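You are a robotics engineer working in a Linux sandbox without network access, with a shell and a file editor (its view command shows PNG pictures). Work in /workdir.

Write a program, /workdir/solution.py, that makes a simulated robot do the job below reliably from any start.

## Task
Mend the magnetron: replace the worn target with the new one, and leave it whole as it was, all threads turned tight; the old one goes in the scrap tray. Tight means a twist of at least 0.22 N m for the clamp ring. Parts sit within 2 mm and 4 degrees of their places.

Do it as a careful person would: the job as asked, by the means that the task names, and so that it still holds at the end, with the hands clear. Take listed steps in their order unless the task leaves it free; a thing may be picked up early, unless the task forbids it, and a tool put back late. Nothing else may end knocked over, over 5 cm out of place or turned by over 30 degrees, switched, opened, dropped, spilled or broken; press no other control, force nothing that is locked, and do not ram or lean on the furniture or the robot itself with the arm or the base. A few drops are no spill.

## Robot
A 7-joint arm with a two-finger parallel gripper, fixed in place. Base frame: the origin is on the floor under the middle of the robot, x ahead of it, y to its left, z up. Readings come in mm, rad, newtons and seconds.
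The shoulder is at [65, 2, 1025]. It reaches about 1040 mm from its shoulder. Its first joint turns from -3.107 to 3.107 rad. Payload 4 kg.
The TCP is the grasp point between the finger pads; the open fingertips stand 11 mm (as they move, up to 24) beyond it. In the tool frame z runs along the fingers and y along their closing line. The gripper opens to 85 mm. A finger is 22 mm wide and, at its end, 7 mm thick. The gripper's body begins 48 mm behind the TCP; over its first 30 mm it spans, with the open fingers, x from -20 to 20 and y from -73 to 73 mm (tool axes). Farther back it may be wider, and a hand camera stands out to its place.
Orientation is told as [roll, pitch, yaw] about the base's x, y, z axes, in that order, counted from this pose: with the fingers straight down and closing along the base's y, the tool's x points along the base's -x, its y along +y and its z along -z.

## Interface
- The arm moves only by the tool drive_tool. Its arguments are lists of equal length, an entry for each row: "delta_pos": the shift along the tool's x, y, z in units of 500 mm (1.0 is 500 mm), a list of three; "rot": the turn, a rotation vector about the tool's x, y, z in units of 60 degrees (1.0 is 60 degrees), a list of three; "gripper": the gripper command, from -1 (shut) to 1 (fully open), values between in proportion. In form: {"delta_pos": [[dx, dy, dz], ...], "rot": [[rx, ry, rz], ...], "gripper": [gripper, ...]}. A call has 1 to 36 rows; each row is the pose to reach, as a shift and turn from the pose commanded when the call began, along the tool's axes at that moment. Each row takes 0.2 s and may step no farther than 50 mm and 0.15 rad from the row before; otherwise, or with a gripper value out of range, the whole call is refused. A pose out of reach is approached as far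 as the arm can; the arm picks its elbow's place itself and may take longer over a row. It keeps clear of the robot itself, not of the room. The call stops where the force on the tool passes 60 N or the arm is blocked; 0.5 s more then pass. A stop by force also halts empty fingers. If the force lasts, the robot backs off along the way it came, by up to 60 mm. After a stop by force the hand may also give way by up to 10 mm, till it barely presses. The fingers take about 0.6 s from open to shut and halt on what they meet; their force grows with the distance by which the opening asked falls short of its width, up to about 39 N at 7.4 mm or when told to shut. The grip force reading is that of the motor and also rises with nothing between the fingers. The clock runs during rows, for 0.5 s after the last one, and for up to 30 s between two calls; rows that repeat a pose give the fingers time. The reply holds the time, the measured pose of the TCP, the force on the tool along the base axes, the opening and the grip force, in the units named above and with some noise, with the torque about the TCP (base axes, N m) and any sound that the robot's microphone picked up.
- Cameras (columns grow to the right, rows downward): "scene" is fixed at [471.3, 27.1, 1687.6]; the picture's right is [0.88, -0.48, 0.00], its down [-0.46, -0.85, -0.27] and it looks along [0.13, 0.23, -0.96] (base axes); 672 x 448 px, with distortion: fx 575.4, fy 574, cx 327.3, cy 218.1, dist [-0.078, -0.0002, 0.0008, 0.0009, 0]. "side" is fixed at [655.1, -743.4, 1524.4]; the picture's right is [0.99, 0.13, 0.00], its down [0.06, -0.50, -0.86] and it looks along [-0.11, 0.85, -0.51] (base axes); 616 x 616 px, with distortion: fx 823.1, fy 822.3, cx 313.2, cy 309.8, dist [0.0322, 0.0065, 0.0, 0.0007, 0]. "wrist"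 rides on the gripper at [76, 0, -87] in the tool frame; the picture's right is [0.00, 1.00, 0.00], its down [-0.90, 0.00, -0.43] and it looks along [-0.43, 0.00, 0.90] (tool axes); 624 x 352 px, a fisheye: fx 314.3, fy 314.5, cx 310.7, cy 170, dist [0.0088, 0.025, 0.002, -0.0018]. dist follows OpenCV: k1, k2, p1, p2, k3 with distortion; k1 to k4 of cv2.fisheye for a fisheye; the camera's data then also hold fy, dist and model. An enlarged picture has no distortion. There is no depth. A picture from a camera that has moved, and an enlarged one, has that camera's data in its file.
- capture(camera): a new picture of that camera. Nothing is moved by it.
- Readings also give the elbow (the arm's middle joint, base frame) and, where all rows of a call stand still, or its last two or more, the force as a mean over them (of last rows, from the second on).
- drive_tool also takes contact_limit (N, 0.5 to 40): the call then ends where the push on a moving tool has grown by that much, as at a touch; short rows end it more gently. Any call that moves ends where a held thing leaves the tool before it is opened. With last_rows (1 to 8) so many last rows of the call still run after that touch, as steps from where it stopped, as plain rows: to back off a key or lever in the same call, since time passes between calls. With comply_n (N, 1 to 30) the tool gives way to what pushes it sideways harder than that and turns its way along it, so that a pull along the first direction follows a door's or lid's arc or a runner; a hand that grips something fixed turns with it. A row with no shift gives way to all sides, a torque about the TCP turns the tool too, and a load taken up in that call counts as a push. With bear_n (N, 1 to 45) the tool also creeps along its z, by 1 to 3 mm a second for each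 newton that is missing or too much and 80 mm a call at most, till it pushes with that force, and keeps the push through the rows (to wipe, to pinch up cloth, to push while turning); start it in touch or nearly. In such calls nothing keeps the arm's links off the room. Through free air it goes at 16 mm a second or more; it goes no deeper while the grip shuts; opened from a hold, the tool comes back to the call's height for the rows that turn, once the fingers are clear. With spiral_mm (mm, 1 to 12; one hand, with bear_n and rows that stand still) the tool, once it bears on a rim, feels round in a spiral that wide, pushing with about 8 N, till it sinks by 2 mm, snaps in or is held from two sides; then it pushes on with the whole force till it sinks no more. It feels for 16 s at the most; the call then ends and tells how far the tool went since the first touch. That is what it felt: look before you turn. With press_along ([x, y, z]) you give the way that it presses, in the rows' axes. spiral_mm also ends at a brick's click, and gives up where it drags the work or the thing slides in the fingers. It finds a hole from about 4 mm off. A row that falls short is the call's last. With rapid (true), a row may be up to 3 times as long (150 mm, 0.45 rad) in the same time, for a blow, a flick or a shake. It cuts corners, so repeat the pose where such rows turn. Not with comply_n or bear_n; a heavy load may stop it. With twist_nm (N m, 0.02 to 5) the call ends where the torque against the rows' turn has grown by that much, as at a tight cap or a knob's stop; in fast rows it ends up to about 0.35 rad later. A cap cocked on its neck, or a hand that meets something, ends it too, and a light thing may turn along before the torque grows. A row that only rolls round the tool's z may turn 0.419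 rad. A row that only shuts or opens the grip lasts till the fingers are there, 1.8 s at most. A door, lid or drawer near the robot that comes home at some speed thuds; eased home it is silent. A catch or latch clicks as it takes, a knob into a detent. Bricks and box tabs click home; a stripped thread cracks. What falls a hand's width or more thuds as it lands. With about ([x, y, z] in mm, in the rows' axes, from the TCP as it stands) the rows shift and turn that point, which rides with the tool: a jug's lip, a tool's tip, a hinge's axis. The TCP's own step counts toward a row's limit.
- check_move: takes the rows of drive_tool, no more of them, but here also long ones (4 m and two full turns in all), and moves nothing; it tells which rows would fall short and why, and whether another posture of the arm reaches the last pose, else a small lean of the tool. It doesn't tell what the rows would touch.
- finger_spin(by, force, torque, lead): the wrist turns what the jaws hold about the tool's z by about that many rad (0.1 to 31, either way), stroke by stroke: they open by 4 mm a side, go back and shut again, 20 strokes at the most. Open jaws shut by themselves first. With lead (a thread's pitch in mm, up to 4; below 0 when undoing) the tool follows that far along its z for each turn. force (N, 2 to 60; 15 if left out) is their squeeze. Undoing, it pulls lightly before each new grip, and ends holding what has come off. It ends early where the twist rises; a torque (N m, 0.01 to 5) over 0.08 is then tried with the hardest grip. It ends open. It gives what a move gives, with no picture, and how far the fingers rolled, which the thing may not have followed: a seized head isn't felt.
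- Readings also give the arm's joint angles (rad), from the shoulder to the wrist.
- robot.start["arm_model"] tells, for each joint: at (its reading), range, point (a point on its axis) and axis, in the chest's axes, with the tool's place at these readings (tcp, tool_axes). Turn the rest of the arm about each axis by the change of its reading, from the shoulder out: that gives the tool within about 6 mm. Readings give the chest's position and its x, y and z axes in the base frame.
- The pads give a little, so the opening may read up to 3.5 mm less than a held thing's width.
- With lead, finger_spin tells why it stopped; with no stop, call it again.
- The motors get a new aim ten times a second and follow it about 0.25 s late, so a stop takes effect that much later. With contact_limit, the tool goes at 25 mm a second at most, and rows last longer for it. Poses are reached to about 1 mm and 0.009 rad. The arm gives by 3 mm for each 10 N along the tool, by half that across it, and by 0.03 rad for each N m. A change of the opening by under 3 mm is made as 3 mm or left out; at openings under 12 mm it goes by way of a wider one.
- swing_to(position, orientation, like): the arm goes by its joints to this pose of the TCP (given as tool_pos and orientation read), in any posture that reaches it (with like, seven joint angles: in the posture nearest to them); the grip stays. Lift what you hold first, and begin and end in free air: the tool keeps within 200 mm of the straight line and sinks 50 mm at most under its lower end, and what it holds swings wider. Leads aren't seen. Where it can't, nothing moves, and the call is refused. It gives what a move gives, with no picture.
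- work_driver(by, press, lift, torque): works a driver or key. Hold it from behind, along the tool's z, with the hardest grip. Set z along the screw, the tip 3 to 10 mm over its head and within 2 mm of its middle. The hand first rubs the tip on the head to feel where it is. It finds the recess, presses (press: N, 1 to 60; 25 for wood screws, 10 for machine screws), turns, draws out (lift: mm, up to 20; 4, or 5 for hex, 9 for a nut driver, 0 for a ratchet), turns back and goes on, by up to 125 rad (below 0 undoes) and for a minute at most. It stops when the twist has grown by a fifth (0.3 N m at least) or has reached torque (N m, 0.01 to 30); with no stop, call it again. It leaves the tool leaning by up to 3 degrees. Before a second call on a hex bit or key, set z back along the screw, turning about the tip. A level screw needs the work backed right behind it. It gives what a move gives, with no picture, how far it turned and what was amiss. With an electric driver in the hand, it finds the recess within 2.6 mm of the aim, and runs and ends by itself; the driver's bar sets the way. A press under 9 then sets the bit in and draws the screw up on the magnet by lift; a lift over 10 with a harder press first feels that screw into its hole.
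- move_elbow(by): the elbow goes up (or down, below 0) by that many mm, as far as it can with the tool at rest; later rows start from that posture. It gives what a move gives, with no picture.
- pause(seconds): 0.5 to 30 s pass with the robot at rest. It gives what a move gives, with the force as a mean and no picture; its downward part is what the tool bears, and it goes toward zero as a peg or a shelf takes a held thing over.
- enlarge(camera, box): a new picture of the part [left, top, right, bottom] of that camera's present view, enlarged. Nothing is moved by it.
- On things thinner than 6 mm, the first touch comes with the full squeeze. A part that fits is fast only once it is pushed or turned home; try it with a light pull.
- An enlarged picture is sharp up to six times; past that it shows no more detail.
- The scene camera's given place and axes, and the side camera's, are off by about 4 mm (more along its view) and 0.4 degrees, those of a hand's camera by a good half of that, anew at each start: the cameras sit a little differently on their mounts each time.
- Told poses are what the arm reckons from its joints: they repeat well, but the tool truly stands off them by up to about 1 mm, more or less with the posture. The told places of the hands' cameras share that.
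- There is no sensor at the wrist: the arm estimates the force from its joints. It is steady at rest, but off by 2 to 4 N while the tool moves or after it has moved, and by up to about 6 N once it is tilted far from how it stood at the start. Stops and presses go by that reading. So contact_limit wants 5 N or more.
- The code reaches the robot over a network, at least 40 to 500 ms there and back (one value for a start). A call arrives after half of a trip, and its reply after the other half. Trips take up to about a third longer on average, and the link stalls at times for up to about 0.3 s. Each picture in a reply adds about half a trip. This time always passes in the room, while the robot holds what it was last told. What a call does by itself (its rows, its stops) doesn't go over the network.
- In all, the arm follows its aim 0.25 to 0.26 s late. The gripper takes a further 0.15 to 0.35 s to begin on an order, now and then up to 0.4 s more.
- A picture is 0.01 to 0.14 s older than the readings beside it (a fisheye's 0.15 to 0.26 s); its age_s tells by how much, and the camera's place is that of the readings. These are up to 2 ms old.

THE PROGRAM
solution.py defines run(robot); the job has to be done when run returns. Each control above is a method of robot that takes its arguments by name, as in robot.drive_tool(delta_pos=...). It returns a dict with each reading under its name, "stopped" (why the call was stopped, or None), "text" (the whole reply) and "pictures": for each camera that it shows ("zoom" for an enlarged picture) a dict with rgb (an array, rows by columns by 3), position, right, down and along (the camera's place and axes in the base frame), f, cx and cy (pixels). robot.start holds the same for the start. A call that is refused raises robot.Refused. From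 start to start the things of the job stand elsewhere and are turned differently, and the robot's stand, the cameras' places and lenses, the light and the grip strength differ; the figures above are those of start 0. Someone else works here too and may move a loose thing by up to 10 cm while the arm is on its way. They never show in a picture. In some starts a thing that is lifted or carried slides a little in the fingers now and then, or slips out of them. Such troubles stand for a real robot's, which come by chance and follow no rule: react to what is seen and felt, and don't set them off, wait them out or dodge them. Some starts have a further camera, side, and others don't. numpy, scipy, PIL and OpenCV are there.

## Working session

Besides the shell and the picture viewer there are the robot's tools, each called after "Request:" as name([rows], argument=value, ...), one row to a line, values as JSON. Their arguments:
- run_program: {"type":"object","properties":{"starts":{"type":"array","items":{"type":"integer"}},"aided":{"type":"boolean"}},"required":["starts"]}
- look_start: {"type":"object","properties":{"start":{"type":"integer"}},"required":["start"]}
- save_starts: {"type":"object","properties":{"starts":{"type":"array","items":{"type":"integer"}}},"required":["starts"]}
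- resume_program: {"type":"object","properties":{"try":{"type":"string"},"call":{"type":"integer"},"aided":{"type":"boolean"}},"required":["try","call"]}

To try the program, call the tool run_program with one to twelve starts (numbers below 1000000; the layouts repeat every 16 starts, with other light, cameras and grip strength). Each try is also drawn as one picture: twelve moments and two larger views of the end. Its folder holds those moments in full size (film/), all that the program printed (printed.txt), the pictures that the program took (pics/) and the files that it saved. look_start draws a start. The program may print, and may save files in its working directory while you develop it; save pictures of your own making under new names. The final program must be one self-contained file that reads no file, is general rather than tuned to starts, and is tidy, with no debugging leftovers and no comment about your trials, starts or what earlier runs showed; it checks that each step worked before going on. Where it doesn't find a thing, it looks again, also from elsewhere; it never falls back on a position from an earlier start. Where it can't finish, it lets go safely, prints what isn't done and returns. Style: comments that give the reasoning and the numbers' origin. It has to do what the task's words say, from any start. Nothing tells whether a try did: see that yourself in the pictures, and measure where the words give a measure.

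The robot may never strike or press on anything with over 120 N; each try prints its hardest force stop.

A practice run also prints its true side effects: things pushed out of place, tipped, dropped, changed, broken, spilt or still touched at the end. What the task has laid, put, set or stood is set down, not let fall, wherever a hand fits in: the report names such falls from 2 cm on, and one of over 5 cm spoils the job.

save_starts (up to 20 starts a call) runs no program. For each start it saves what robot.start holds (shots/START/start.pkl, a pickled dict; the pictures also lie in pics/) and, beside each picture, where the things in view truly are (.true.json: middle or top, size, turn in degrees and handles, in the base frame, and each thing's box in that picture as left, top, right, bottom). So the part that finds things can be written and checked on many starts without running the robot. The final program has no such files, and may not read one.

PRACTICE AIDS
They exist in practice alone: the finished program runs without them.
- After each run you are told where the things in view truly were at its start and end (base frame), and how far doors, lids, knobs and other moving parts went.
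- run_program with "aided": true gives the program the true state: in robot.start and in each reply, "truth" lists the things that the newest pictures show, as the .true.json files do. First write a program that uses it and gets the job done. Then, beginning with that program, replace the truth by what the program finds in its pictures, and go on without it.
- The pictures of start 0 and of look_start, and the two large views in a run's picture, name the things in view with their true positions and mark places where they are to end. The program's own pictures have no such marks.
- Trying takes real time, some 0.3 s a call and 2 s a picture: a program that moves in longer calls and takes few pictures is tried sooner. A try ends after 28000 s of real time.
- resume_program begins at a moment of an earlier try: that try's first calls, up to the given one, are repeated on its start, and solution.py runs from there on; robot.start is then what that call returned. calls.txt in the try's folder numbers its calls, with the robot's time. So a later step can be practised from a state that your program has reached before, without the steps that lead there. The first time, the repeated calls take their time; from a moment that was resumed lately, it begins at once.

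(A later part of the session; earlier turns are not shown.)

View /workdir/tmp/v.png

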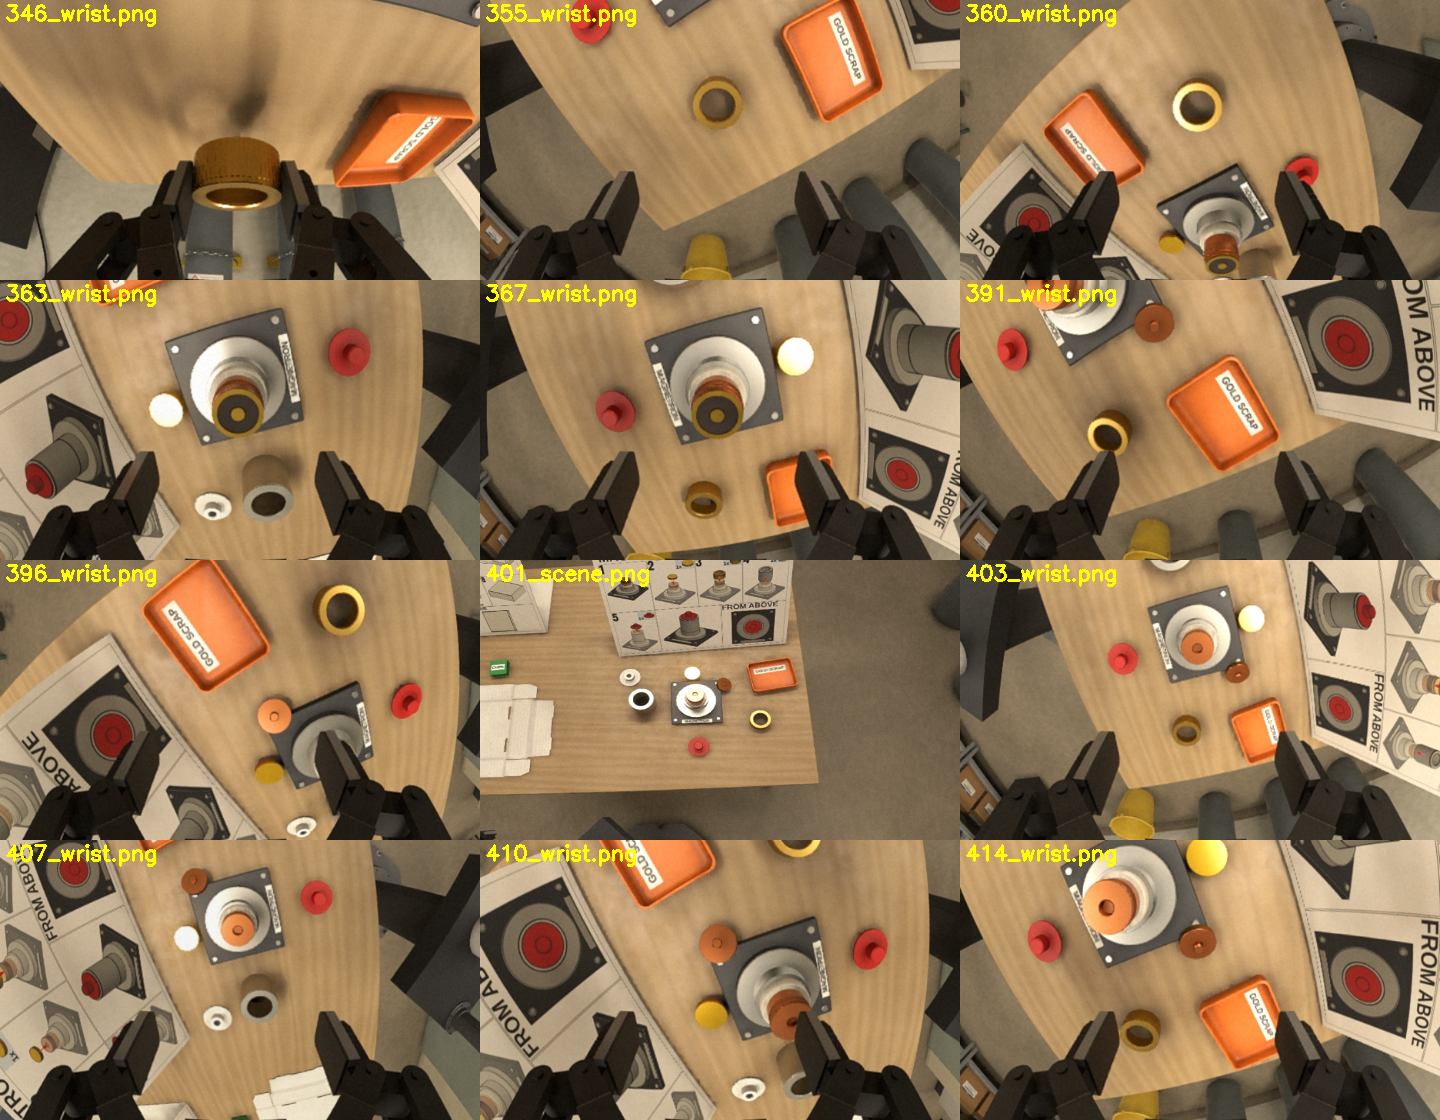

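Request:
run_program(starts=[3011,3012,3013,3014,3015,3016,3017,3018,3019,3020,3021,3022])

```text
start 3011: the program ran to its end; ended at 1086 s after 554 calls; force stops 0; side effects: none; picture: runs/032_start3011/film.png
truly, at the start (base frame, mm): new target middle [299.0, 630.0, 747.0], turned -99.0 degrees; shield middle [417.0, 446.0, 808.0], turned -45.0 degrees; dust cover middle [417.0, 446.0, 842.0], turned -45.0 degrees; scrap tray top [587.0, 375.0, 744.0], turned -45.0 degrees; scrap tray middle [587.0, 375.0, 750.0], turned -45.0 degrees
truly, at the end (base frame, mm): new target middle [417.0, 446.0, 817.0], turned -126.0 degrees; shield middle [417.0, 446.0, 808.0], turned -12.0 degrees; dust cover middle [417.0, 446.0, 842.0], turned -9.0 degrees; worn target middle [581.0, 377.0, 751.0], turned 3.0 degrees; scrap tray top [587.0, 375.0, 744.0], turned -45.0 degrees
truly, parts that move: white specimen carton inner wall turns from 90 (shut) to 0 (open) degrees: 0 at the start, 0 to 0 on the way, 0 at the end; white specimen carton wall top turns from 90 (shut) to 0 (open) degrees: 0 at the start, 0 to 0 on the way, 0 at the end; white specimen carton right front ear turns from 90 (shut) to 0 (open) degrees: -0 at the start, -0 to -0 on the way, -0 at the end; white specimen carton front wall turns from 90 (shut) to 0 (open) degrees: -0 at the start, -0 to -0 on the way, -0 at the end; white specimen carton left front ear turns from 90 (shut) to 0 (open) degrees: -0 at the start, -0 to -0 on the way, -0 at the end; white specimen carton right side turns from 90 (shut) to 0 (open) degrees: -0 at the start, -0 to -0 on the way, -0 at the end; white specimen carton left side turns from 90 (shut) to 0 (open) degrees: -0 at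 the start, -0 to -0 on the way, -0 at the end
done: find the magnetron
done: find the new target
done: take the dust cover off
done: take the shield off
done: unscrew the clamp ring
put the worn target in the scrap tray: it slipped out of the fingers
done: put the worn target in the scrap tray
fit the new target: the new target isn't where it was
done: fit the new target
the ring holds 0.48 N m after 3.0 turns
done: screw the clamp ring tight
done: press the shield on
done: press the dust cover on
done: see that the worn target is still in the tray

start 3012: the program ran to its end; ended at 809 s after 512 calls; force stops 0; side effects: none; picture: runs/032_start3012/film.png
truly, at the start (base frame, mm): new target middle [537.0, 471.0, 747.0], turned -162.0 degrees; shield middle [488.0, 304.0, 808.0], turned -45.0 degrees; dust cover middle [488.0, 304.0, 842.0], turned -45.0 degrees; scrap tray top [658.0, 234.0, 744.0], turned -45.0 degrees; white specimen carton left front ear middle [77.0, 488.0, 741.0], turned to -0.0 degrees (shut 90.0, open 0.0); white specimen carton inner wall middle [188.0, 526.0, 741.0], turned to 0.0 degrees (shut 90.0, open 0.0); white specimen carton wall top middle [169.0, 545.0, 741.0], turned to 0.0 degrees (shut 90.0, open 0.0); white specimen carton front wall middle [150.0, 564.0, 741.0], turned to -0.0 degrees (shut 90.0, open 0.0); white specimen carton left side middle [1.0, 564.0, 741.0], turned to -0.0 degrees (shut 90.0, open 0.0)
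truly, at the end (base frame, mm): new target middle [488.0, 304.0, 817.0], turned -179.0 degrees; shield middle [488.0, 304.0, 808.0], turned -11.0 degrees; dust cover middle [488.0, 304.0, 842.0], turned -19.0 degrees; worn target middle [656.0, 235.0, 751.0], turned -75.0 degrees; scrap tray top [658.0, 234.0, 744.0], turned -45.0 degrees; white specimen carton left front ear middle [77.0, 488.0, 741.0], turned to -0.0 degrees (shut 90.0, open 0.0); white specimen carton inner wall middle [188.0, 526.0, 741.0], turned to 0.0 degrees (shut 90.0, open 0.0); white specimen carton wall top middle [169.0, 545.0, 741.0], turned to 0.0 degrees (shut 90.0, open 0.0); white specimen carton front wall middle [150.0, 564.0, 741.0], turned to -0.0 degrees (shut 90.0, open 0.0); white specimen carton left side middle [1.0, 564.0, 741.0], turned to -0.0 degrees (shut 90.0, open 0.0)
truly, parts that move: white specimen carton left front ear turns from 90 (shut) to 0 (open) degrees: -0 at the start, -0 to -0 on the way, -0 at the end; white specimen carton inner wall turns from 90 (shut) to 0 (open) degrees: 0 at the start, 0 to 0 on the way, 0 at the end; white specimen carton wall top turns from 90 (shut) to 0 (open) degrees: 0 at the start, 0 to 0 on the way, 0 at the end; white specimen carton front wall turns from 90 (shut) to 0 (open) degrees: -0 at the start, -0 to -0 on the way, -0 at the end; white specimen carton left side turns from 90 (shut) to 0 (open) degrees: -0 at the start, -0 to -0 on the way, -0 at the end; white specimen carton right front ear turns from 90 (shut) to 0 (open) degrees: -0 at the start, -0 to -0 on the way, -0 at the end; white specimen carton right side turns from 90 (shut) to 0 (open) degrees: -0 at the start, -0 to -0 on the way, -0 at the end
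done: find the magnetron
done: find the new target
done: take the dust cover off
done: take the shield off
done: unscrew the clamp ring
done: put the worn target in the scrap tray
done: fit the new target
the ring holds 0.53 N m after 3.1 turns
done: screw the clamp ring tight
done: press the shield on
done: press the dust cover on
done: see that the worn target is still in the tray

start 3013: the program ran to its end; ended at 832 s after 515 calls; force stops 0; side effects: none; picture: runs/032_start3013/film.png
truly, at the start (base frame, mm): new target middle [559.0, 415.0, 748.0], turned -131.0 degrees; shield middle [523.0, 481.0, 808.0], turned -45.0 degrees; dust cover middle [523.0, 481.0, 842.0], turned -45.0 degrees; scrap tray top [693.0, 410.0, 744.0], turned -45.0 degrees; white specimen carton left front ear middle [112.0, 665.0, 741.0], turned to -0.0 degrees (shut 90.0, open 0.0); white specimen carton inner wall middle [224.0, 702.0, 741.0], turned to 0.0 degrees (shut 90.0, open 0.0); white specimen carton wall top middle [205.0, 721.0, 741.0], turned to 0.0 degrees (shut 90.0, open 0.0); white specimen carton front wall middle [185.0, 741.0, 741.0], turned to -0.0 degrees (shut 90.0, open 0.0)
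truly, at the end (base frame, mm): new target middle [523.0, 481.0, 817.0], turned -118.0 degrees; shield middle [523.0, 481.0, 808.0], turned -43.0 degrees; dust cover middle [523.0, 481.0, 842.0], turned -41.0 degrees; worn target middle [691.0, 409.0, 751.0], turned -105.0 degrees; scrap tray top [693.0, 410.0, 744.0], turned -45.0 degrees
truly, parts that move: white specimen carton left front ear turns from 90 (shut) to 0 (open) degrees: -0 at the start, -0 to -0 on the way, -0 at the end; white specimen carton inner wall turns from 90 (shut) to 0 (open) degrees: 0 at the start, 0 to 0 on the way, 0 at the end; white specimen carton wall top turns from 90 (shut) to 0 (open) degrees: 0 at the start, 0 to 0 on the way, 0 at the end; white specimen carton front wall turns from 90 (shut) to 0 (open) degrees: -0 at the start, -0 to -0 on the way, -0 at the end; white specimen carton right front ear turns from 90 (shut) to 0 (open) degrees: -0 at the start, -0 to -0 on the way, -0 at the end; white specimen carton left side turns from 90 (shut) to 0 (open) degrees: -0 at the start, -0 to -0 on the way, -0 at the end; white specimen carton right side turns from 90 (shut) to 0 (open) degrees: -0 at the start, -0 to -0 on the way, -0 at the end
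done: find the magnetron
done: find the new target
done: take the dust cover off
done: take the shield off
done: unscrew the clamp ring
done: put the worn target in the scrap tray
done: fit the new target
the ring holds 0.62 N m after 3.0 turns
done: screw the clamp ring tight
done: press the shield on
done: press the dust cover on
done: see that the worn target is still in the tray

start 3014: the program ran to its end; ended at 866 s after 537 calls; force stops 0; side effects: none; picture: runs/032_start3014/film.png
truly, at the start (base frame, mm): new target middle [578.0, 312.0, 747.0], turned 31.0 degrees; shield middle [594.0, 410.0, 808.0], turned -45.0 degrees; dust cover middle [594.0, 410.0, 842.0], turned -45.0 degrees; scrap tray top [764.0, 340.0, 744.0], turned -45.0 degrees
truly, at the end (base frame, mm): new target middle [593.0, 410.0, 817.0], turned 25.0 degrees; shield middle [594.0, 410.0, 808.0], turned -22.0 degrees; dust cover middle [594.0, 410.0, 842.0], turned -63.0 degrees; worn target middle [765.0, 344.0, 751.0], turned -90.0 degrees; scrap tray top [764.0, 340.0, 744.0], turned -45.0 degrees
truly, parts that move: white specimen carton inner wall turns from 90 (shut) to 0 (open) degrees: 0 at the start, 0 to 0 on the way, 0 at the end; white specimen carton wall top turns from 90 (shut) to 0 (open) degrees: 0 at the start, 0 to 0 on the way, 0 at the end; white specimen carton right front ear turns from 90 (shut) to 0 (open) degrees: -0 at the start, -0 to -0 on the way, -0 at the end; white specimen carton front wall turns from 90 (shut) to 0 (open) degrees: -0 at the start, -0 to -0 on the way, -0 at the end; white specimen carton left front ear turns from 90 (shut) to 0 (open) degrees: -0 at the start, -0 to -0 on the way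, -0 at the end; white specimen carton right side turns from 90 (shut) to 0 (open) degrees: -0 at the start, -0 to -0 on the way, -0 at the end; white specimen carton left side turns from 90 (shut) to 0 (open) degrees: -0 at the start, -0 to -0 on the way, -0 at the end
done: find the magnetron
done: find the new target
done: take the dust cover off
done: take the shield off
done: unscrew the clamp ring
done: put the worn target in the scrap tray
fit the new target: the new target isn't where it was
done: fit the new target
the ring holds 0.52 N m after 3.0 turns
done: screw the clamp ring tight
done: press the shield on
done: press the dust cover on
done: see that the worn target is still in the tray

start 3015: the program ran to its end; ended at 1010 s after 591 calls; force stops 0; side effects: none; picture: runs/032_start3015/film.png
truly, at the start (base frame, mm): new target middle [400.0, 317.0, 748.0], turned 146.0 degrees; shield middle [453.0, 269.0, 808.0], turned -45.0 degrees; dust cover middle [453.0, 269.0, 842.0], turned -45.0 degrees; scrap tray top [622.0, 198.0, 744.0], turned -45.0 degrees
truly, at the end (base frame, mm): new target middle [453.0, 269.0, 817.0], turned 115.0 degrees; shield middle [453.0, 269.0, 808.0], turned -43.0 degrees; dust cover middle [453.0, 269.0, 842.0], turned -26.0 degrees; worn target middle [623.0, 196.0, 751.0], turned -162.0 degrees; scrap tray top [623.0, 198.0, 744.0], turned -45.0 degrees; white specimen carton left front ear middle [41.0, 453.0, 741.0], turned to -0.0 degrees (shut 90.0, open 0.0); white specimen carton inner wall middle [153.0, 490.0, 741.0], turned to 0.0 degrees (shut 90.0, open 0.0); white specimen carton wall top middle [134.0, 509.0, 741.0], turned to 0.0 degrees (shut 90.0, open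 0.0); white specimen carton front wall middle [115.0, 529.0, 741.0], turned to -0.0 degrees (shut 90.0, open 0.0); white specimen carton left side middle [-35.0, 529.0, 741.0], turned to -0.0 degrees (shut 90.0, open 0.0)
truly, parts that move: white specimen carton inner wall turns from 90 (shut) to 0 (open) degrees: 0 at the start, 0 to 0 on the way, 0 at the end; white specimen carton wall top turns from 90 (shut) to 0 (open) degrees: 0 at the start, 0 to 0 on the way, 0 at the end; white specimen carton right front ear turns from 90 (shut) to 0 (open) degrees: -0 at the start, -0 to -0 on the way, -0 at the end; white specimen carton front wall turns from 90 (shut) to 0 (open) degrees: -0 at the start, -0 to -0 on the way, -0 at the end; white specimen carton left front ear turns from 90 (shut) to 0 (open) degrees: -0 at the start, -0 to -0 on the way, -0 at the end; white specimen carton left side turns from 90 (shut) to 0 (open) degrees: -0 at the start, -0 to -0 on the way, -0 at the end; white specimen carton right side turns from 90 (shut) to 0 (open) degrees: -0 at the start, -0 to -0 on the way, -0 at the end
done: find the magnetron
done: find the new target
done: take the dust cover off
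done: take the shield off
done: unscrew the clamp ring
put the worn target in the scrap tray: it slipped out of the fingers
put the worn target in the scrap tray: the worn target isn't where it was
done: put the worn target in the scrap tray
fit the new target: it slipped out of the fingers
done: fit the new target
the ring holds 0.63 N m after 3.0 turns
done: screw the clamp ring tight
done: press the shield on
done: press the dust cover on
done: see that the worn target is still in the tray

start 3016: the program ran to its end; ended at 785 s after 509 calls; force stops 0; side effects: none; picture: runs/032_start3016/film.png
truly, at the start (base frame, mm): new target middle [516.0, 489.0, 747.0], turned 167.0 degrees; shield middle [559.0, 375.0, 808.0], turned -45.0 degrees; dust cover middle [559.0, 375.0, 842.0], turned -45.0 degrees; scrap tray top [728.0, 304.0, 744.0], turned -45.0 degrees; white specimen carton inner wall middle [259.0, 596.0, 741.0], turned to 0.0 degrees (shut 90.0, open 0.0); white specimen carton left front ear middle [148.0, 559.0, 741.0], turned to -0.0 degrees (shut 90.0, open 0.0); white specimen carton wall top middle [240.0, 615.0, 741.0], turned to 0.0 degrees (shut 90.0, open 0.0)
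truly, at the end (base frame, mm): new target middle [559.0, 375.0, 817.0], turned 150.0 degrees; shield middle [559.0, 375.0, 808.0], turned -21.0 degrees; dust cover middle [559.0, 375.0, 842.0], turned -48.0 degrees; worn target middle [727.0, 306.0, 751.0], turned -90.0 degrees; scrap tray top [728.0, 304.0, 744.0], turned -45.0 degrees; white specimen carton left front ear middle [148.0, 559.0, 741.0], turned to -0.0 degrees (shut 90.0, open 0.0)
truly, parts that move: white specimen carton inner wall turns from 90 (shut) to 0 (open) degrees: 0 at the start, 0 to 0 on the way, 0 at the end; white specimen carton left front ear turns from 90 (shut) to 0 (open) degrees: -0 at the start, -0 to -0 on the way, -0 at the end; white specimen carton wall top turns from 90 (shut) to 0 (open) degrees: 0 at the start, 0 to 0 on the way, 0 at the end; white specimen carton right front ear turns from 90 (shut) to 0 (open) degrees: -0 at the start, -0 to -0 on the way, -0 at the end; white specimen carton front wall turns from 90 (shut) to 0 (open) degrees: -0 at the start, -0 to -0 on the way, -0 at the end; white specimen carton right side turns from 90 (shut) to 0 (open) degrees: -0 at the start, -0 to -0 on the way, -0 at the end; white specimen carton left side turns from 90 (shut) to 0 (open) degrees: -0 at the start, -0 to -0 on the way, -0 at the end
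done: find the magnetron
done: find the new target
done: take the dust cover off
done: take the shield off
done: unscrew the clamp ring
done: put the worn target in the scrap tray
done: fit the new target
the ring holds 0.70 N m after 3.0 turns
done: screw the clamp ring tight
done: press the shield on
done: press the dust cover on
done: see that the worn target is still in the tray

start 3017: the program ran to its end; ended at 924 s after 529 calls; force stops 0; side effects: none; picture: runs/032_start3017/film.png
truly, at the start (base frame, mm): new target middle [377.0, 562.0, 747.0], turned -87.0 degrees; shield middle [488.0, 375.0, 808.0], turned -45.0 degrees; dust cover middle [488.0, 375.0, 842.0], turned -45.0 degrees; scrap tray top [657.0, 304.0, 744.0], turned -45.0 degrees
truly, at the end (base frame, mm): new target middle [488.0, 375.0, 817.0], turned -126.0 degrees; shield middle [488.0, 375.0, 808.0], turned -14.0 degrees; dust cover middle [488.0, 375.0, 842.0], turned -51.0 degrees; worn target middle [656.0, 306.0, 751.0], turned -92.0 degrees; scrap tray top [658.0, 305.0, 744.0], turned -45.0 degrees
truly, parts that move: white specimen carton inner wall turns from 90 (shut) to 0 (open) degrees: 0 at the start, 0 to 0 on the way, 0 at the end; white specimen carton wall top turns from 90 (shut) to 0 (open) degrees: 0 at the start, 0 to 0 on the way, 0 at the end; white specimen carton right front ear turns from 90 (shut) to 0 (open) degrees: -0 at the start, -0 to -0 on the way, -0 at the end; white specimen carton front wall turns from 90 (shut) to 0 (open) degrees: -0 at the start, -0 to -0 on the way, -0 at the end; white specimen carton left front ear turns from 90 (shut) to 0 (open) degrees: -0 at the start, -0 to -0 on the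 way, -0 at the end; white specimen carton right side turns from 90 (shut) to 0 (open) degrees: -0 at the start, -0 to -0 on the way, -0 at the end; white specimen carton left side turns from 90 (shut) to 0 (open) degrees: -0 at the start, -0 to -0 on the way, -0 at the end
done: find the magnetron
done: find the new target
done: take the dust cover off
done: take the shield off
done: unscrew the clamp ring
done: put the worn target in the scrap tray
done: fit the new target
the ring holds 0.53 N m after 3.1 turns
done: screw the clamp ring tight
done: press the shield on
done: press the dust cover on
done: see that the worn target is still in the tray

start 3018: the program ran to its end; ended at 941 s after 532 calls; force stops 0; side effects: none; picture: runs/032_start3018/film.png
truly, at the start (base frame, mm): new target middle [579.0, -108.0, 748.0], turned 65.0 degrees; shield middle [560.0, -30.0, 808.0], turned -90.0 degrees; dust cover middle [560.0, -30.0, 842.0], turned -90.0 degrees; scrap tray top [630.0, -200.0, 744.0], turned -90.0 degrees; white specimen carton inner wall middle [505.0, 338.0, 741.0], turned to 0.0 degrees (shut 90.0, open 0.0); white specimen carton wall top middle [505.0, 365.0, 741.0], turned to 0.0 degrees (shut 90.0, open 0.0); white specimen carton left front ear middle [399.0, 391.0, 741.0], turned to -0.0 degrees (shut 90.0, open 0.0); white specimen carton front wall middle [505.0, 393.0, 741.0], turned to -0.0 degrees (shut 90.0, open 0.0)
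truly, at the end (base frame, mm): new target middle [560.0, -30.0, 817.0], turned 88.0 degrees; shield middle [560.0, -30.0, 808.0], turned -81.0 degrees; dust cover middle [560.0, -30.0, 842.0], turned -84.0 degrees; worn target middle [630.0, -200.0, 751.0], turned -134.0 degrees; scrap tray top [631.0, -200.0, 744.0], turned -90.0 degrees; white specimen carton left front ear middle [399.0, 391.0, 741.0], turned to -0.0 degrees (shut 90.0, open 0.0); white specimen carton inner wall middle [505.0, 338.0, 741.0], turned to 0.0 degrees (shut 90.0, open 0.0); white specimen carton wall top middle [505.0, 365.0, 741.0], turned to 0.0 degrees (shut 90.0, open 0.0)
truly, parts that move: white specimen carton inner wall turns from 90 (shut) to 0 (open) degrees: 0 at the start, 0 to 0 on the way, 0 at the end; white specimen carton wall top turns from 90 (shut) to 0 (open) degrees: 0 at the start, 0 to 0 on the way, 0 at the end; white specimen carton left front ear turns from 90 (shut) to 0 (open) degrees: -0 at the start, -0 to -0 on the way, -0 at the end; white specimen carton front wall turns from 90 (shut) to 0 (open) degrees: -0 at the start, -0 to -0 on the way, -0 at the end; white specimen carton right front ear turns from 90 (shut) to 0 (open) degrees: -0 at the start, -0 to -0 on the way, -0 at the end; white specimen carton right side turns from 90 (shut) to 0 (open) degrees: -0 at the start, -0 to -0 on the way, -0 at the end; white specimen carton left side turns from 90 (shut) to 0 (open) degrees: -0 at the start, -0 to -0 on the way, -0 at the end
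done: find the magnetron
done: find the new target
done: take the dust cover off
take the shield off: it slipped out of the fingers
done: take the shield off
done: unscrew the clamp ring
done: put the worn target in the scrap tray
done: fit the new target
the ring holds 0.58 N m after 3.1 turns
done: screw the clamp ring tight
done: press the shield on
done: press the dust cover on
done: see that the worn target is still in the tray

start 3019: the program ran to its end; ended at 868 s after 508 calls; force stops 0; side effects: none; picture: runs/032_start3019/film.png
truly, at the start (base frame, mm): new target middle [344.0, 492.0, 747.0], turned 0.0 degrees; shield middle [417.0, 375.0, 808.0], turned -45.0 degrees; dust cover middle [417.0, 375.0, 842.0], turned -45.0 degrees; scrap tray top [587.0, 304.0, 744.0], turned -45.0 degrees; scrap tray middle [587.0, 304.0, 750.0], turned -45.0 degrees
truly, at the end (base frame, mm): new target middle [417.0, 375.0, 817.0], turned -17.0 degrees; shield middle [417.0, 375.0, 808.0], turned -27.0 degrees; dust cover middle [417.0, 375.0, 842.0], turned -39.0 degrees; worn target middle [585.0, 305.0, 751.0], turned -91.0 degrees; scrap tray top [587.0, 304.0, 744.0], turned -45.0 degrees
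truly, parts that move: white specimen carton inner wall turns from 90 (shut) to 0 (open) degrees: 0 at the start, 0 to 0 on the way, 0 at the end; white specimen carton wall top turns from 90 (shut) to 0 (open) degrees: 0 at the start, 0 to 0 on the way, 0 at the end; white specimen carton right front ear turns from 90 (shut) to 0 (open) degrees: -0 at the start, -0 to -0 on the way, -0 at the end; white specimen carton front wall turns from 90 (shut) to 0 (open) degrees: -0 at the start, -0 to -0 on the way, -0 at the end; white specimen carton left front ear turns from 90 (shut) to 0 (open) degrees: -0 at the start, -0 to -0 on the way, -0 at the end; white specimen carton right side turns from 90 (shut) to 0 (open) degrees: -0 at the start, -0 to -0 on the way, -0 at the end; white specimen carton left side turns from 90 (shut) to 0 (open) degrees: -0 at the start, -0 to -0 on the way, -0 at the end
done: find the magnetron
done: find the new target
done: take the dust cover off
done: take the shield off
done: unscrew the clamp ring
done: put the worn target in the scrap tray
done: fit the new target
the ring holds 0.60 N m after 3.1 turns
done: screw the clamp ring tight
done: press the shield on
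done: press the dust cover on
done: see that the worn target is still in the tray

start 3020: the program ran to its end; ended at 847 s after 505 calls; force stops 0; side effects: none; picture: runs/032_start3020/film.png
truly, at the start (base frame, mm): new target middle [469.0, 422.0, 748.0], turned 106.0 degrees; shield middle [452.0, 340.0, 808.0], turned -45.0 degrees; dust cover middle [452.0, 340.0, 842.0], turned -45.0 degrees; scrap tray top [622.0, 269.0, 744.0], turned -45.0 degrees
truly, at the end (base frame, mm): new target middle [452.0, 340.0, 817.0], turned 103.0 degrees; shield middle [452.0, 340.0, 808.0], turned -56.0 degrees; dust cover middle [452.0, 340.0, 842.0], turned -20.0 degrees; worn target middle [623.0, 271.0, 751.0], turned -90.0 degrees; scrap tray top [623.0, 269.0, 744.0], turned -45.0 degrees; white specimen carton left front ear middle [41.0, 524.0, 741.0], turned to -0.0 degrees (shut 90.0, open 0.0); white specimen carton inner wall middle [153.0, 561.0, 741.0], turned to 0.0 degrees (shut 90.0, open 0.0)
truly, parts that move: white specimen carton inner wall turns from 90 (shut) to 0 (open) degrees: 0 at the start, 0 to 0 on the way, 0 at the end; white specimen carton wall top turns from 90 (shut) to 0 (open) degrees: 0 at the start, 0 to 0 on the way, 0 at the end; white specimen carton right front ear turns from 90 (shut) to 0 (open) degrees: -0 at the start, -0 to -0 on the way, -0 at the end; white specimen carton front wall turns from 90 (shut) to 0 (open) degrees: -0 at the start, -0 to -0 on the way, -0 at the end; white specimen carton left front ear turns from 90 (shut) to 0 (open) degrees: -0 at the start, -0 to -0 on the way, -0 at the end; white specimen carton right side turns from 90 (shut) to 0 (open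) degrees: -0 at the start, -0 to -0 on the way, -0 at the end; white specimen carton left side turns from 90 (shut) to 0 (open) degrees: -0 at the start, -0 to -0 on the way, -0 at the end
done: find the magnetron
done: find the new target
done: take the dust cover off
done: take the shield off
done: unscrew the clamp ring
done: put the worn target in the scrap tray
done: fit the new target
the ring holds 0.50 N m after 3.0 turns
done: screw the clamp ring tight
done: press the shield on
done: press the dust cover on
done: see that the worn target is still in the tray

start 3021: the program ran to its end; ended at 777 s after 505 calls; force stops 0; side effects: none; picture: runs/032_start3021/film.png
truly, at the start (base frame, mm): new target middle [410.0, 504.0, 747.0], turned 59.0 degrees; shield middle [488.0, 304.0, 808.0], turned -45.0 degrees; dust cover middle [488.0, 304.0, 842.0], turned -45.0 degrees; scrap tray top [658.0, 234.0, 744.0], turned -45.0 degrees
truly, at the end (base frame, mm): new target middle [488.0, 305.0, 817.0], turned 35.0 degrees; shield middle [488.0, 304.0, 808.0], turned -9.0 degrees; dust cover middle [488.0, 304.0, 842.0], turned -37.0 degrees; worn target middle [657.0, 234.0, 751.0], turned -90.0 degrees; scrap tray top [658.0, 234.0, 744.0], turned -45.0 degrees; white specimen carton left front ear middle [77.0, 488.0, 741.0], turned to -0.0 degrees (shut 90.0, open 0.0); white specimen carton inner wall middle [188.0, 526.0, 741.0], turned to 0.0 degrees (shut 90.0, open 0.0); white specimen carton wall top middle [169.0, 545.0, 741.0], turned to 0.0 degrees (shut 90.0, open 0.0); white specimen carton front wall middle [150.0, 564.0, 741.0], turned to -0.0 degrees (shut 90.0, open 0.0); white specimen carton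 left side middle [1.0, 564.0, 741.0], turned to -0.0 degrees (shut 90.0, open 0.0)
truly, parts that move: white specimen carton inner wall turns from 90 (shut) to 0 (open) degrees: 0 at the start, 0 to 0 on the way, 0 at the end; white specimen carton wall top turns from 90 (shut) to 0 (open) degrees: 0 at the start, 0 to 0 on the way, 0 at the end; white specimen carton right front ear turns from 90 (shut) to 0 (open) degrees: -0 at the start, -0 to -0 on the way, -0 at the end; white specimen carton front wall turns from 90 (shut) to 0 (open) degrees: -0 at the start, -0 to -0 on the way, -0 at the end; white specimen carton left front ear turns from 90 (shut) to 0 (open) degrees: -0 at the start, -0 to -0 on the way, -0 at the end; white specimen carton left side turns from 90 (shut) to 0 (open) degrees: -0 at the start, -0 to -0 on the way, -0 at the end; white specimen carton right side turns from 90 (shut) to 0 (open) degrees: -0 at the start, -0 to -0 on the way, -0 at the end
done: find the magnetron
done: find the new target
done: take the dust cover off
done: take the shield off
done: unscrew the clamp ring
done: put the worn target in the scrap tray
done: fit the new target
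the ring holds 0.46 N m after 3.0 turns
done: screw the clamp ring tight
done: press the shield on
done: press the dust cover on
done: see that the worn target is still in the tray

start 3022: the program ran to its end; ended at 823 s after 490 calls; force stops 0; side effects: none; picture: runs/032_start3022/film.png
truly, at the start (base frame, mm): new target middle [397.0, 400.0, 747.0], turned -172.0 degrees; shield middle [452.0, 340.0, 808.0], turned -45.0 degrees; dust cover middle [452.0, 340.0, 842.0], turned -45.0 degrees; scrap tray top [500.0, 477.0, 744.0], turned 41.0 degrees
truly, at the end (base frame, mm): new target middle [453.0, 340.0, 817.0], turned 161.0 degrees; shield middle [452.0, 340.0, 808.0], turned -9.0 degrees; dust cover middle [452.0, 340.0, 842.0], turned -49.0 degrees; worn target middle [502.0, 477.0, 751.0], turned -45.0 degrees; scrap tray top [500.0, 478.0, 744.0], turned 41.0 degrees
truly, parts that move: white specimen carton inner wall turns from 90 (shut) to 0 (open) degrees: 0 at the start, 0 to 0 on the way, 0 at the end; white specimen carton wall top turns from 90 (shut) to 0 (open) degrees: 0 at the start, 0 to 0 on the way, 0 at the end; white specimen carton right front ear turns from 90 (shut) to 0 (open) degrees: -0 at the start, -0 to -0 on the way, -0 at the end; white specimen carton front wall turns from 90 (shut) to 0 (open) degrees: -0 at the start, -0 to -0 on the way, -0 at the end; white specimen carton left front ear turns from 90 (shut) to 0 (open) degrees: -0 at the start, -0 to -0 on the way, -0 at the end; white specimen carton right side turns from 90 (shut) to 0 (open) degrees: -0 at the start, -0 to -0 on the way, -0 at the end
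done: find the magnetron
done: find the new target
done: take the dust cover off
done: take the shield off
done: unscrew the clamp ring
done: put the worn target in the scrap tray
done: fit the new target
the ring holds 0.68 N m after 3.1 turns
done: screw the clamp ring tight
done: press the shield on
done: press the dust cover on
done: see that the worn target is still in the tray
```

```bash
cd /workdir && cmp solution.py runs/032_start3022/solution.py && cmp solution.py runs/031_start2005/solution.py && echo "same file as tested"
awk 'length>120' solution.py | wc -l; grep -nE "open\(|pickle|truth|imwrite|TODO|debug|start [0-9]|earlier run|trial run" solution.py; grep -n "print(" solution.py
echo; for d in runs/031_* runs/032_*; do echo "$(basename $d) done=$(grep -c '^done' $d/printed.txt) slips=$(grep -c slipped $d/printed.txt) moved=$(grep -c "isn't where" $d/printed.txt) $(grep -o '[0-9.]* N m' $d/printed.txt)"; done
ls runs/032_start3022/film
python3 - <<'EOF'
import cv2,glob,numpy as np
ims=[]
for d in sorted(glob.glob('/workdir/runs/032_*')):
    im=cv2.imread(d+'/film.png')[400:600,960:1280]
    im=cv2.resize(im,(480,300),interpolation=cv2.INTER_CUBIC); cv2.putText(im,d[-4:],(400,24),0,0.8,(0,255,255),2); ims.append(im)
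cv2.imwrite('/workdir/tmp/ends.png',np.vstack([np.hstack(ims[i:i+3]) for i in range(0,12,3)]))
EOF
```

```text
same file as tested
0
1467:                print(f"{name}: {trouble}")
1632:                        print(f"the ring holds {np.mean(twists[-3:]):.2f} N m after {turns:.1f} turns")
1683:            print("done:", steps.pop(0)[0])
1685:        print(f"{reason}. Not done: " + "; ".join(name for name, _ in steps))

031_start2005 done=11 slips=0 moved=0 0.54 N m
031_start3000 done=11 slips=1 moved=0 0.56 N m
031_start3001 done=11 slips=0 moved=0 0.59 N m
031_start3002 done=11 slips=2 moved=0 0.67 N m
031_start3003 done=11 slips=0 moved=0 0.54 N m
031_start3004 done=11 slips=0 moved=0 0.69 N m
031_start3005 done=11 slips=1 moved=0 0.53 N m
031_start3006 done=11 slips=0 moved=0 0.52 N m
031_start3007 done=11 slips=0 moved=1 0.61 N m
031_start3008 done=11 slips=4 moved=1 0.49 N m
031_start3009 done=11 slips=0 moved=0 0.53 N m
031_start3010 done=11 slips=0 moved=0 0.63 N m
032_start3011 done=11 slips=1 moved=1 0.48 N m
032_start3012 done=11 slips=0 moved=0 0.53 N m
032_start3013 done=11 slips=0 moved=0 0.62 N m
032_start3014 done=11 slips=0 moved=1 0.52 N m
032_start3015 done=11 slips=2 moved=1 0.63 N m
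032_start3016 done=11 slips=0 moved=0 0.70 N m
032_start3017 done=11 slips=0 moved=0 0.53 N m
032_start3018 done=11 slips=1 moved=0 0.58 N m
032_start3019 done=11 slips=0 moved=0 0.60 N m
032_start3020 done=11 slips=0 moved=0 0.50 N m
032_start3021 done=11 slips=0 moved=0 0.46 N m
032_start3022 done=11 slips=0 moved=0 0.68 N m
00_0s.png
01_36s.png
02_66s.png
03_91s.png
04_132s.png
05_185s.png
06_263s.png
07_368s.png
08_523s.png
09_611s.png
10_716s.png
11_823s.png
```

View /workdir/tmp/ends.png

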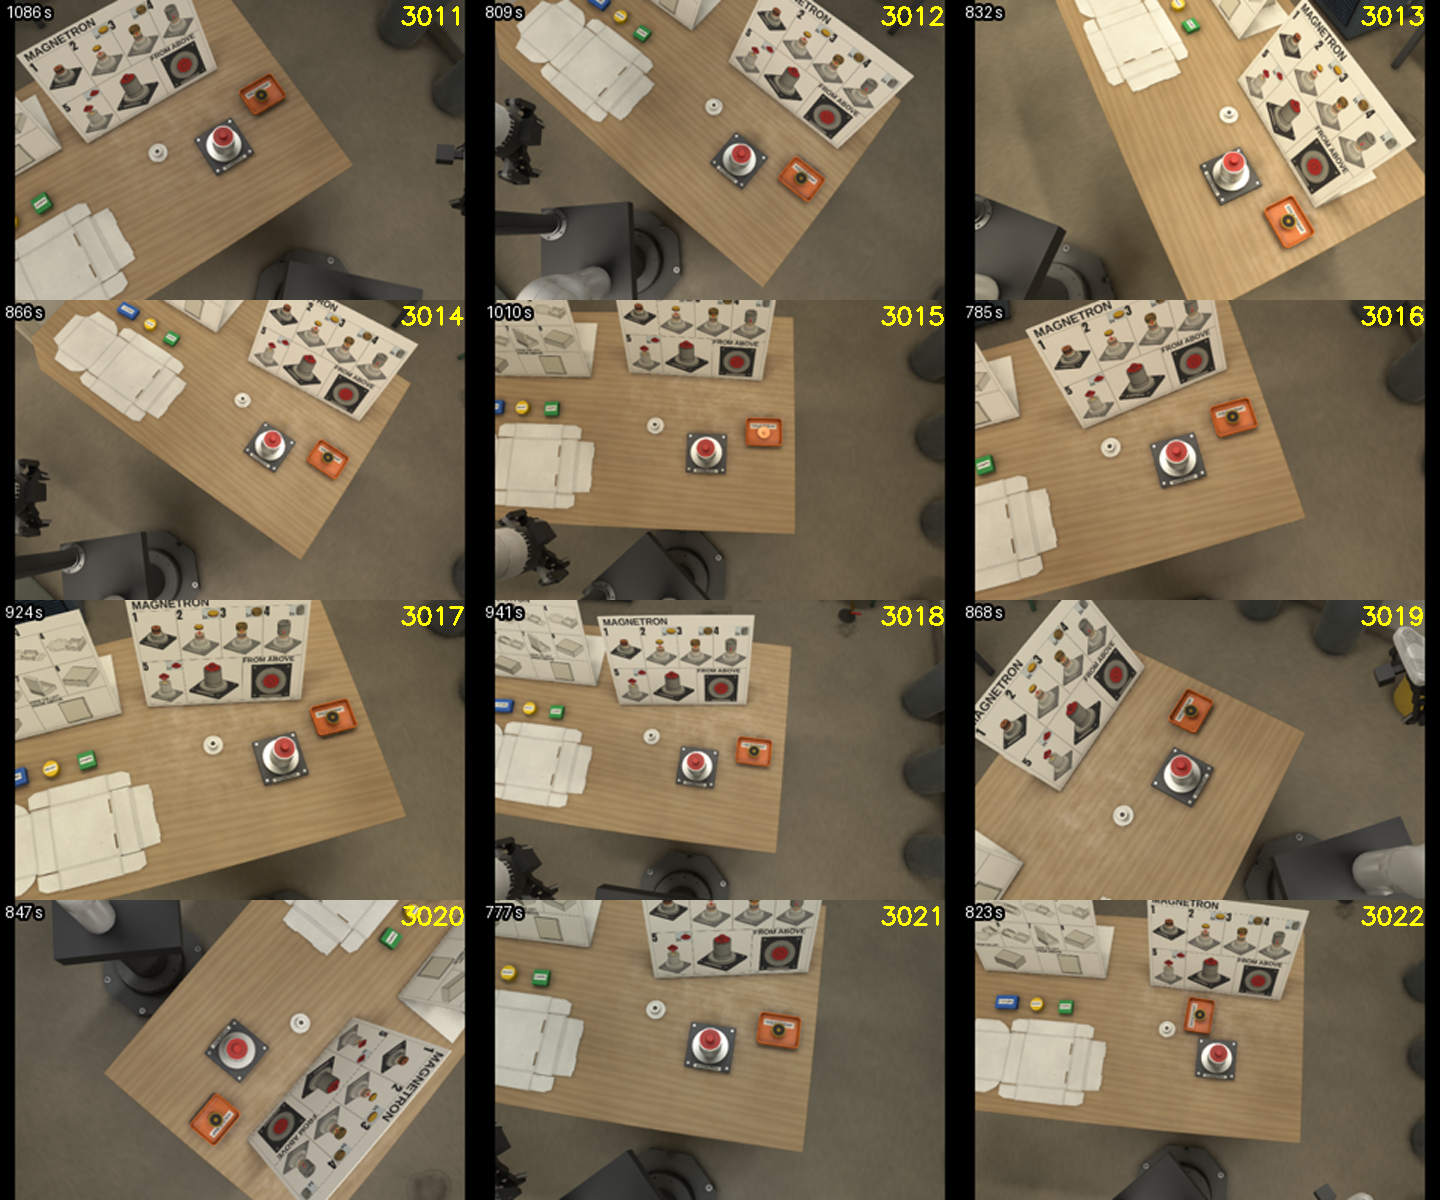

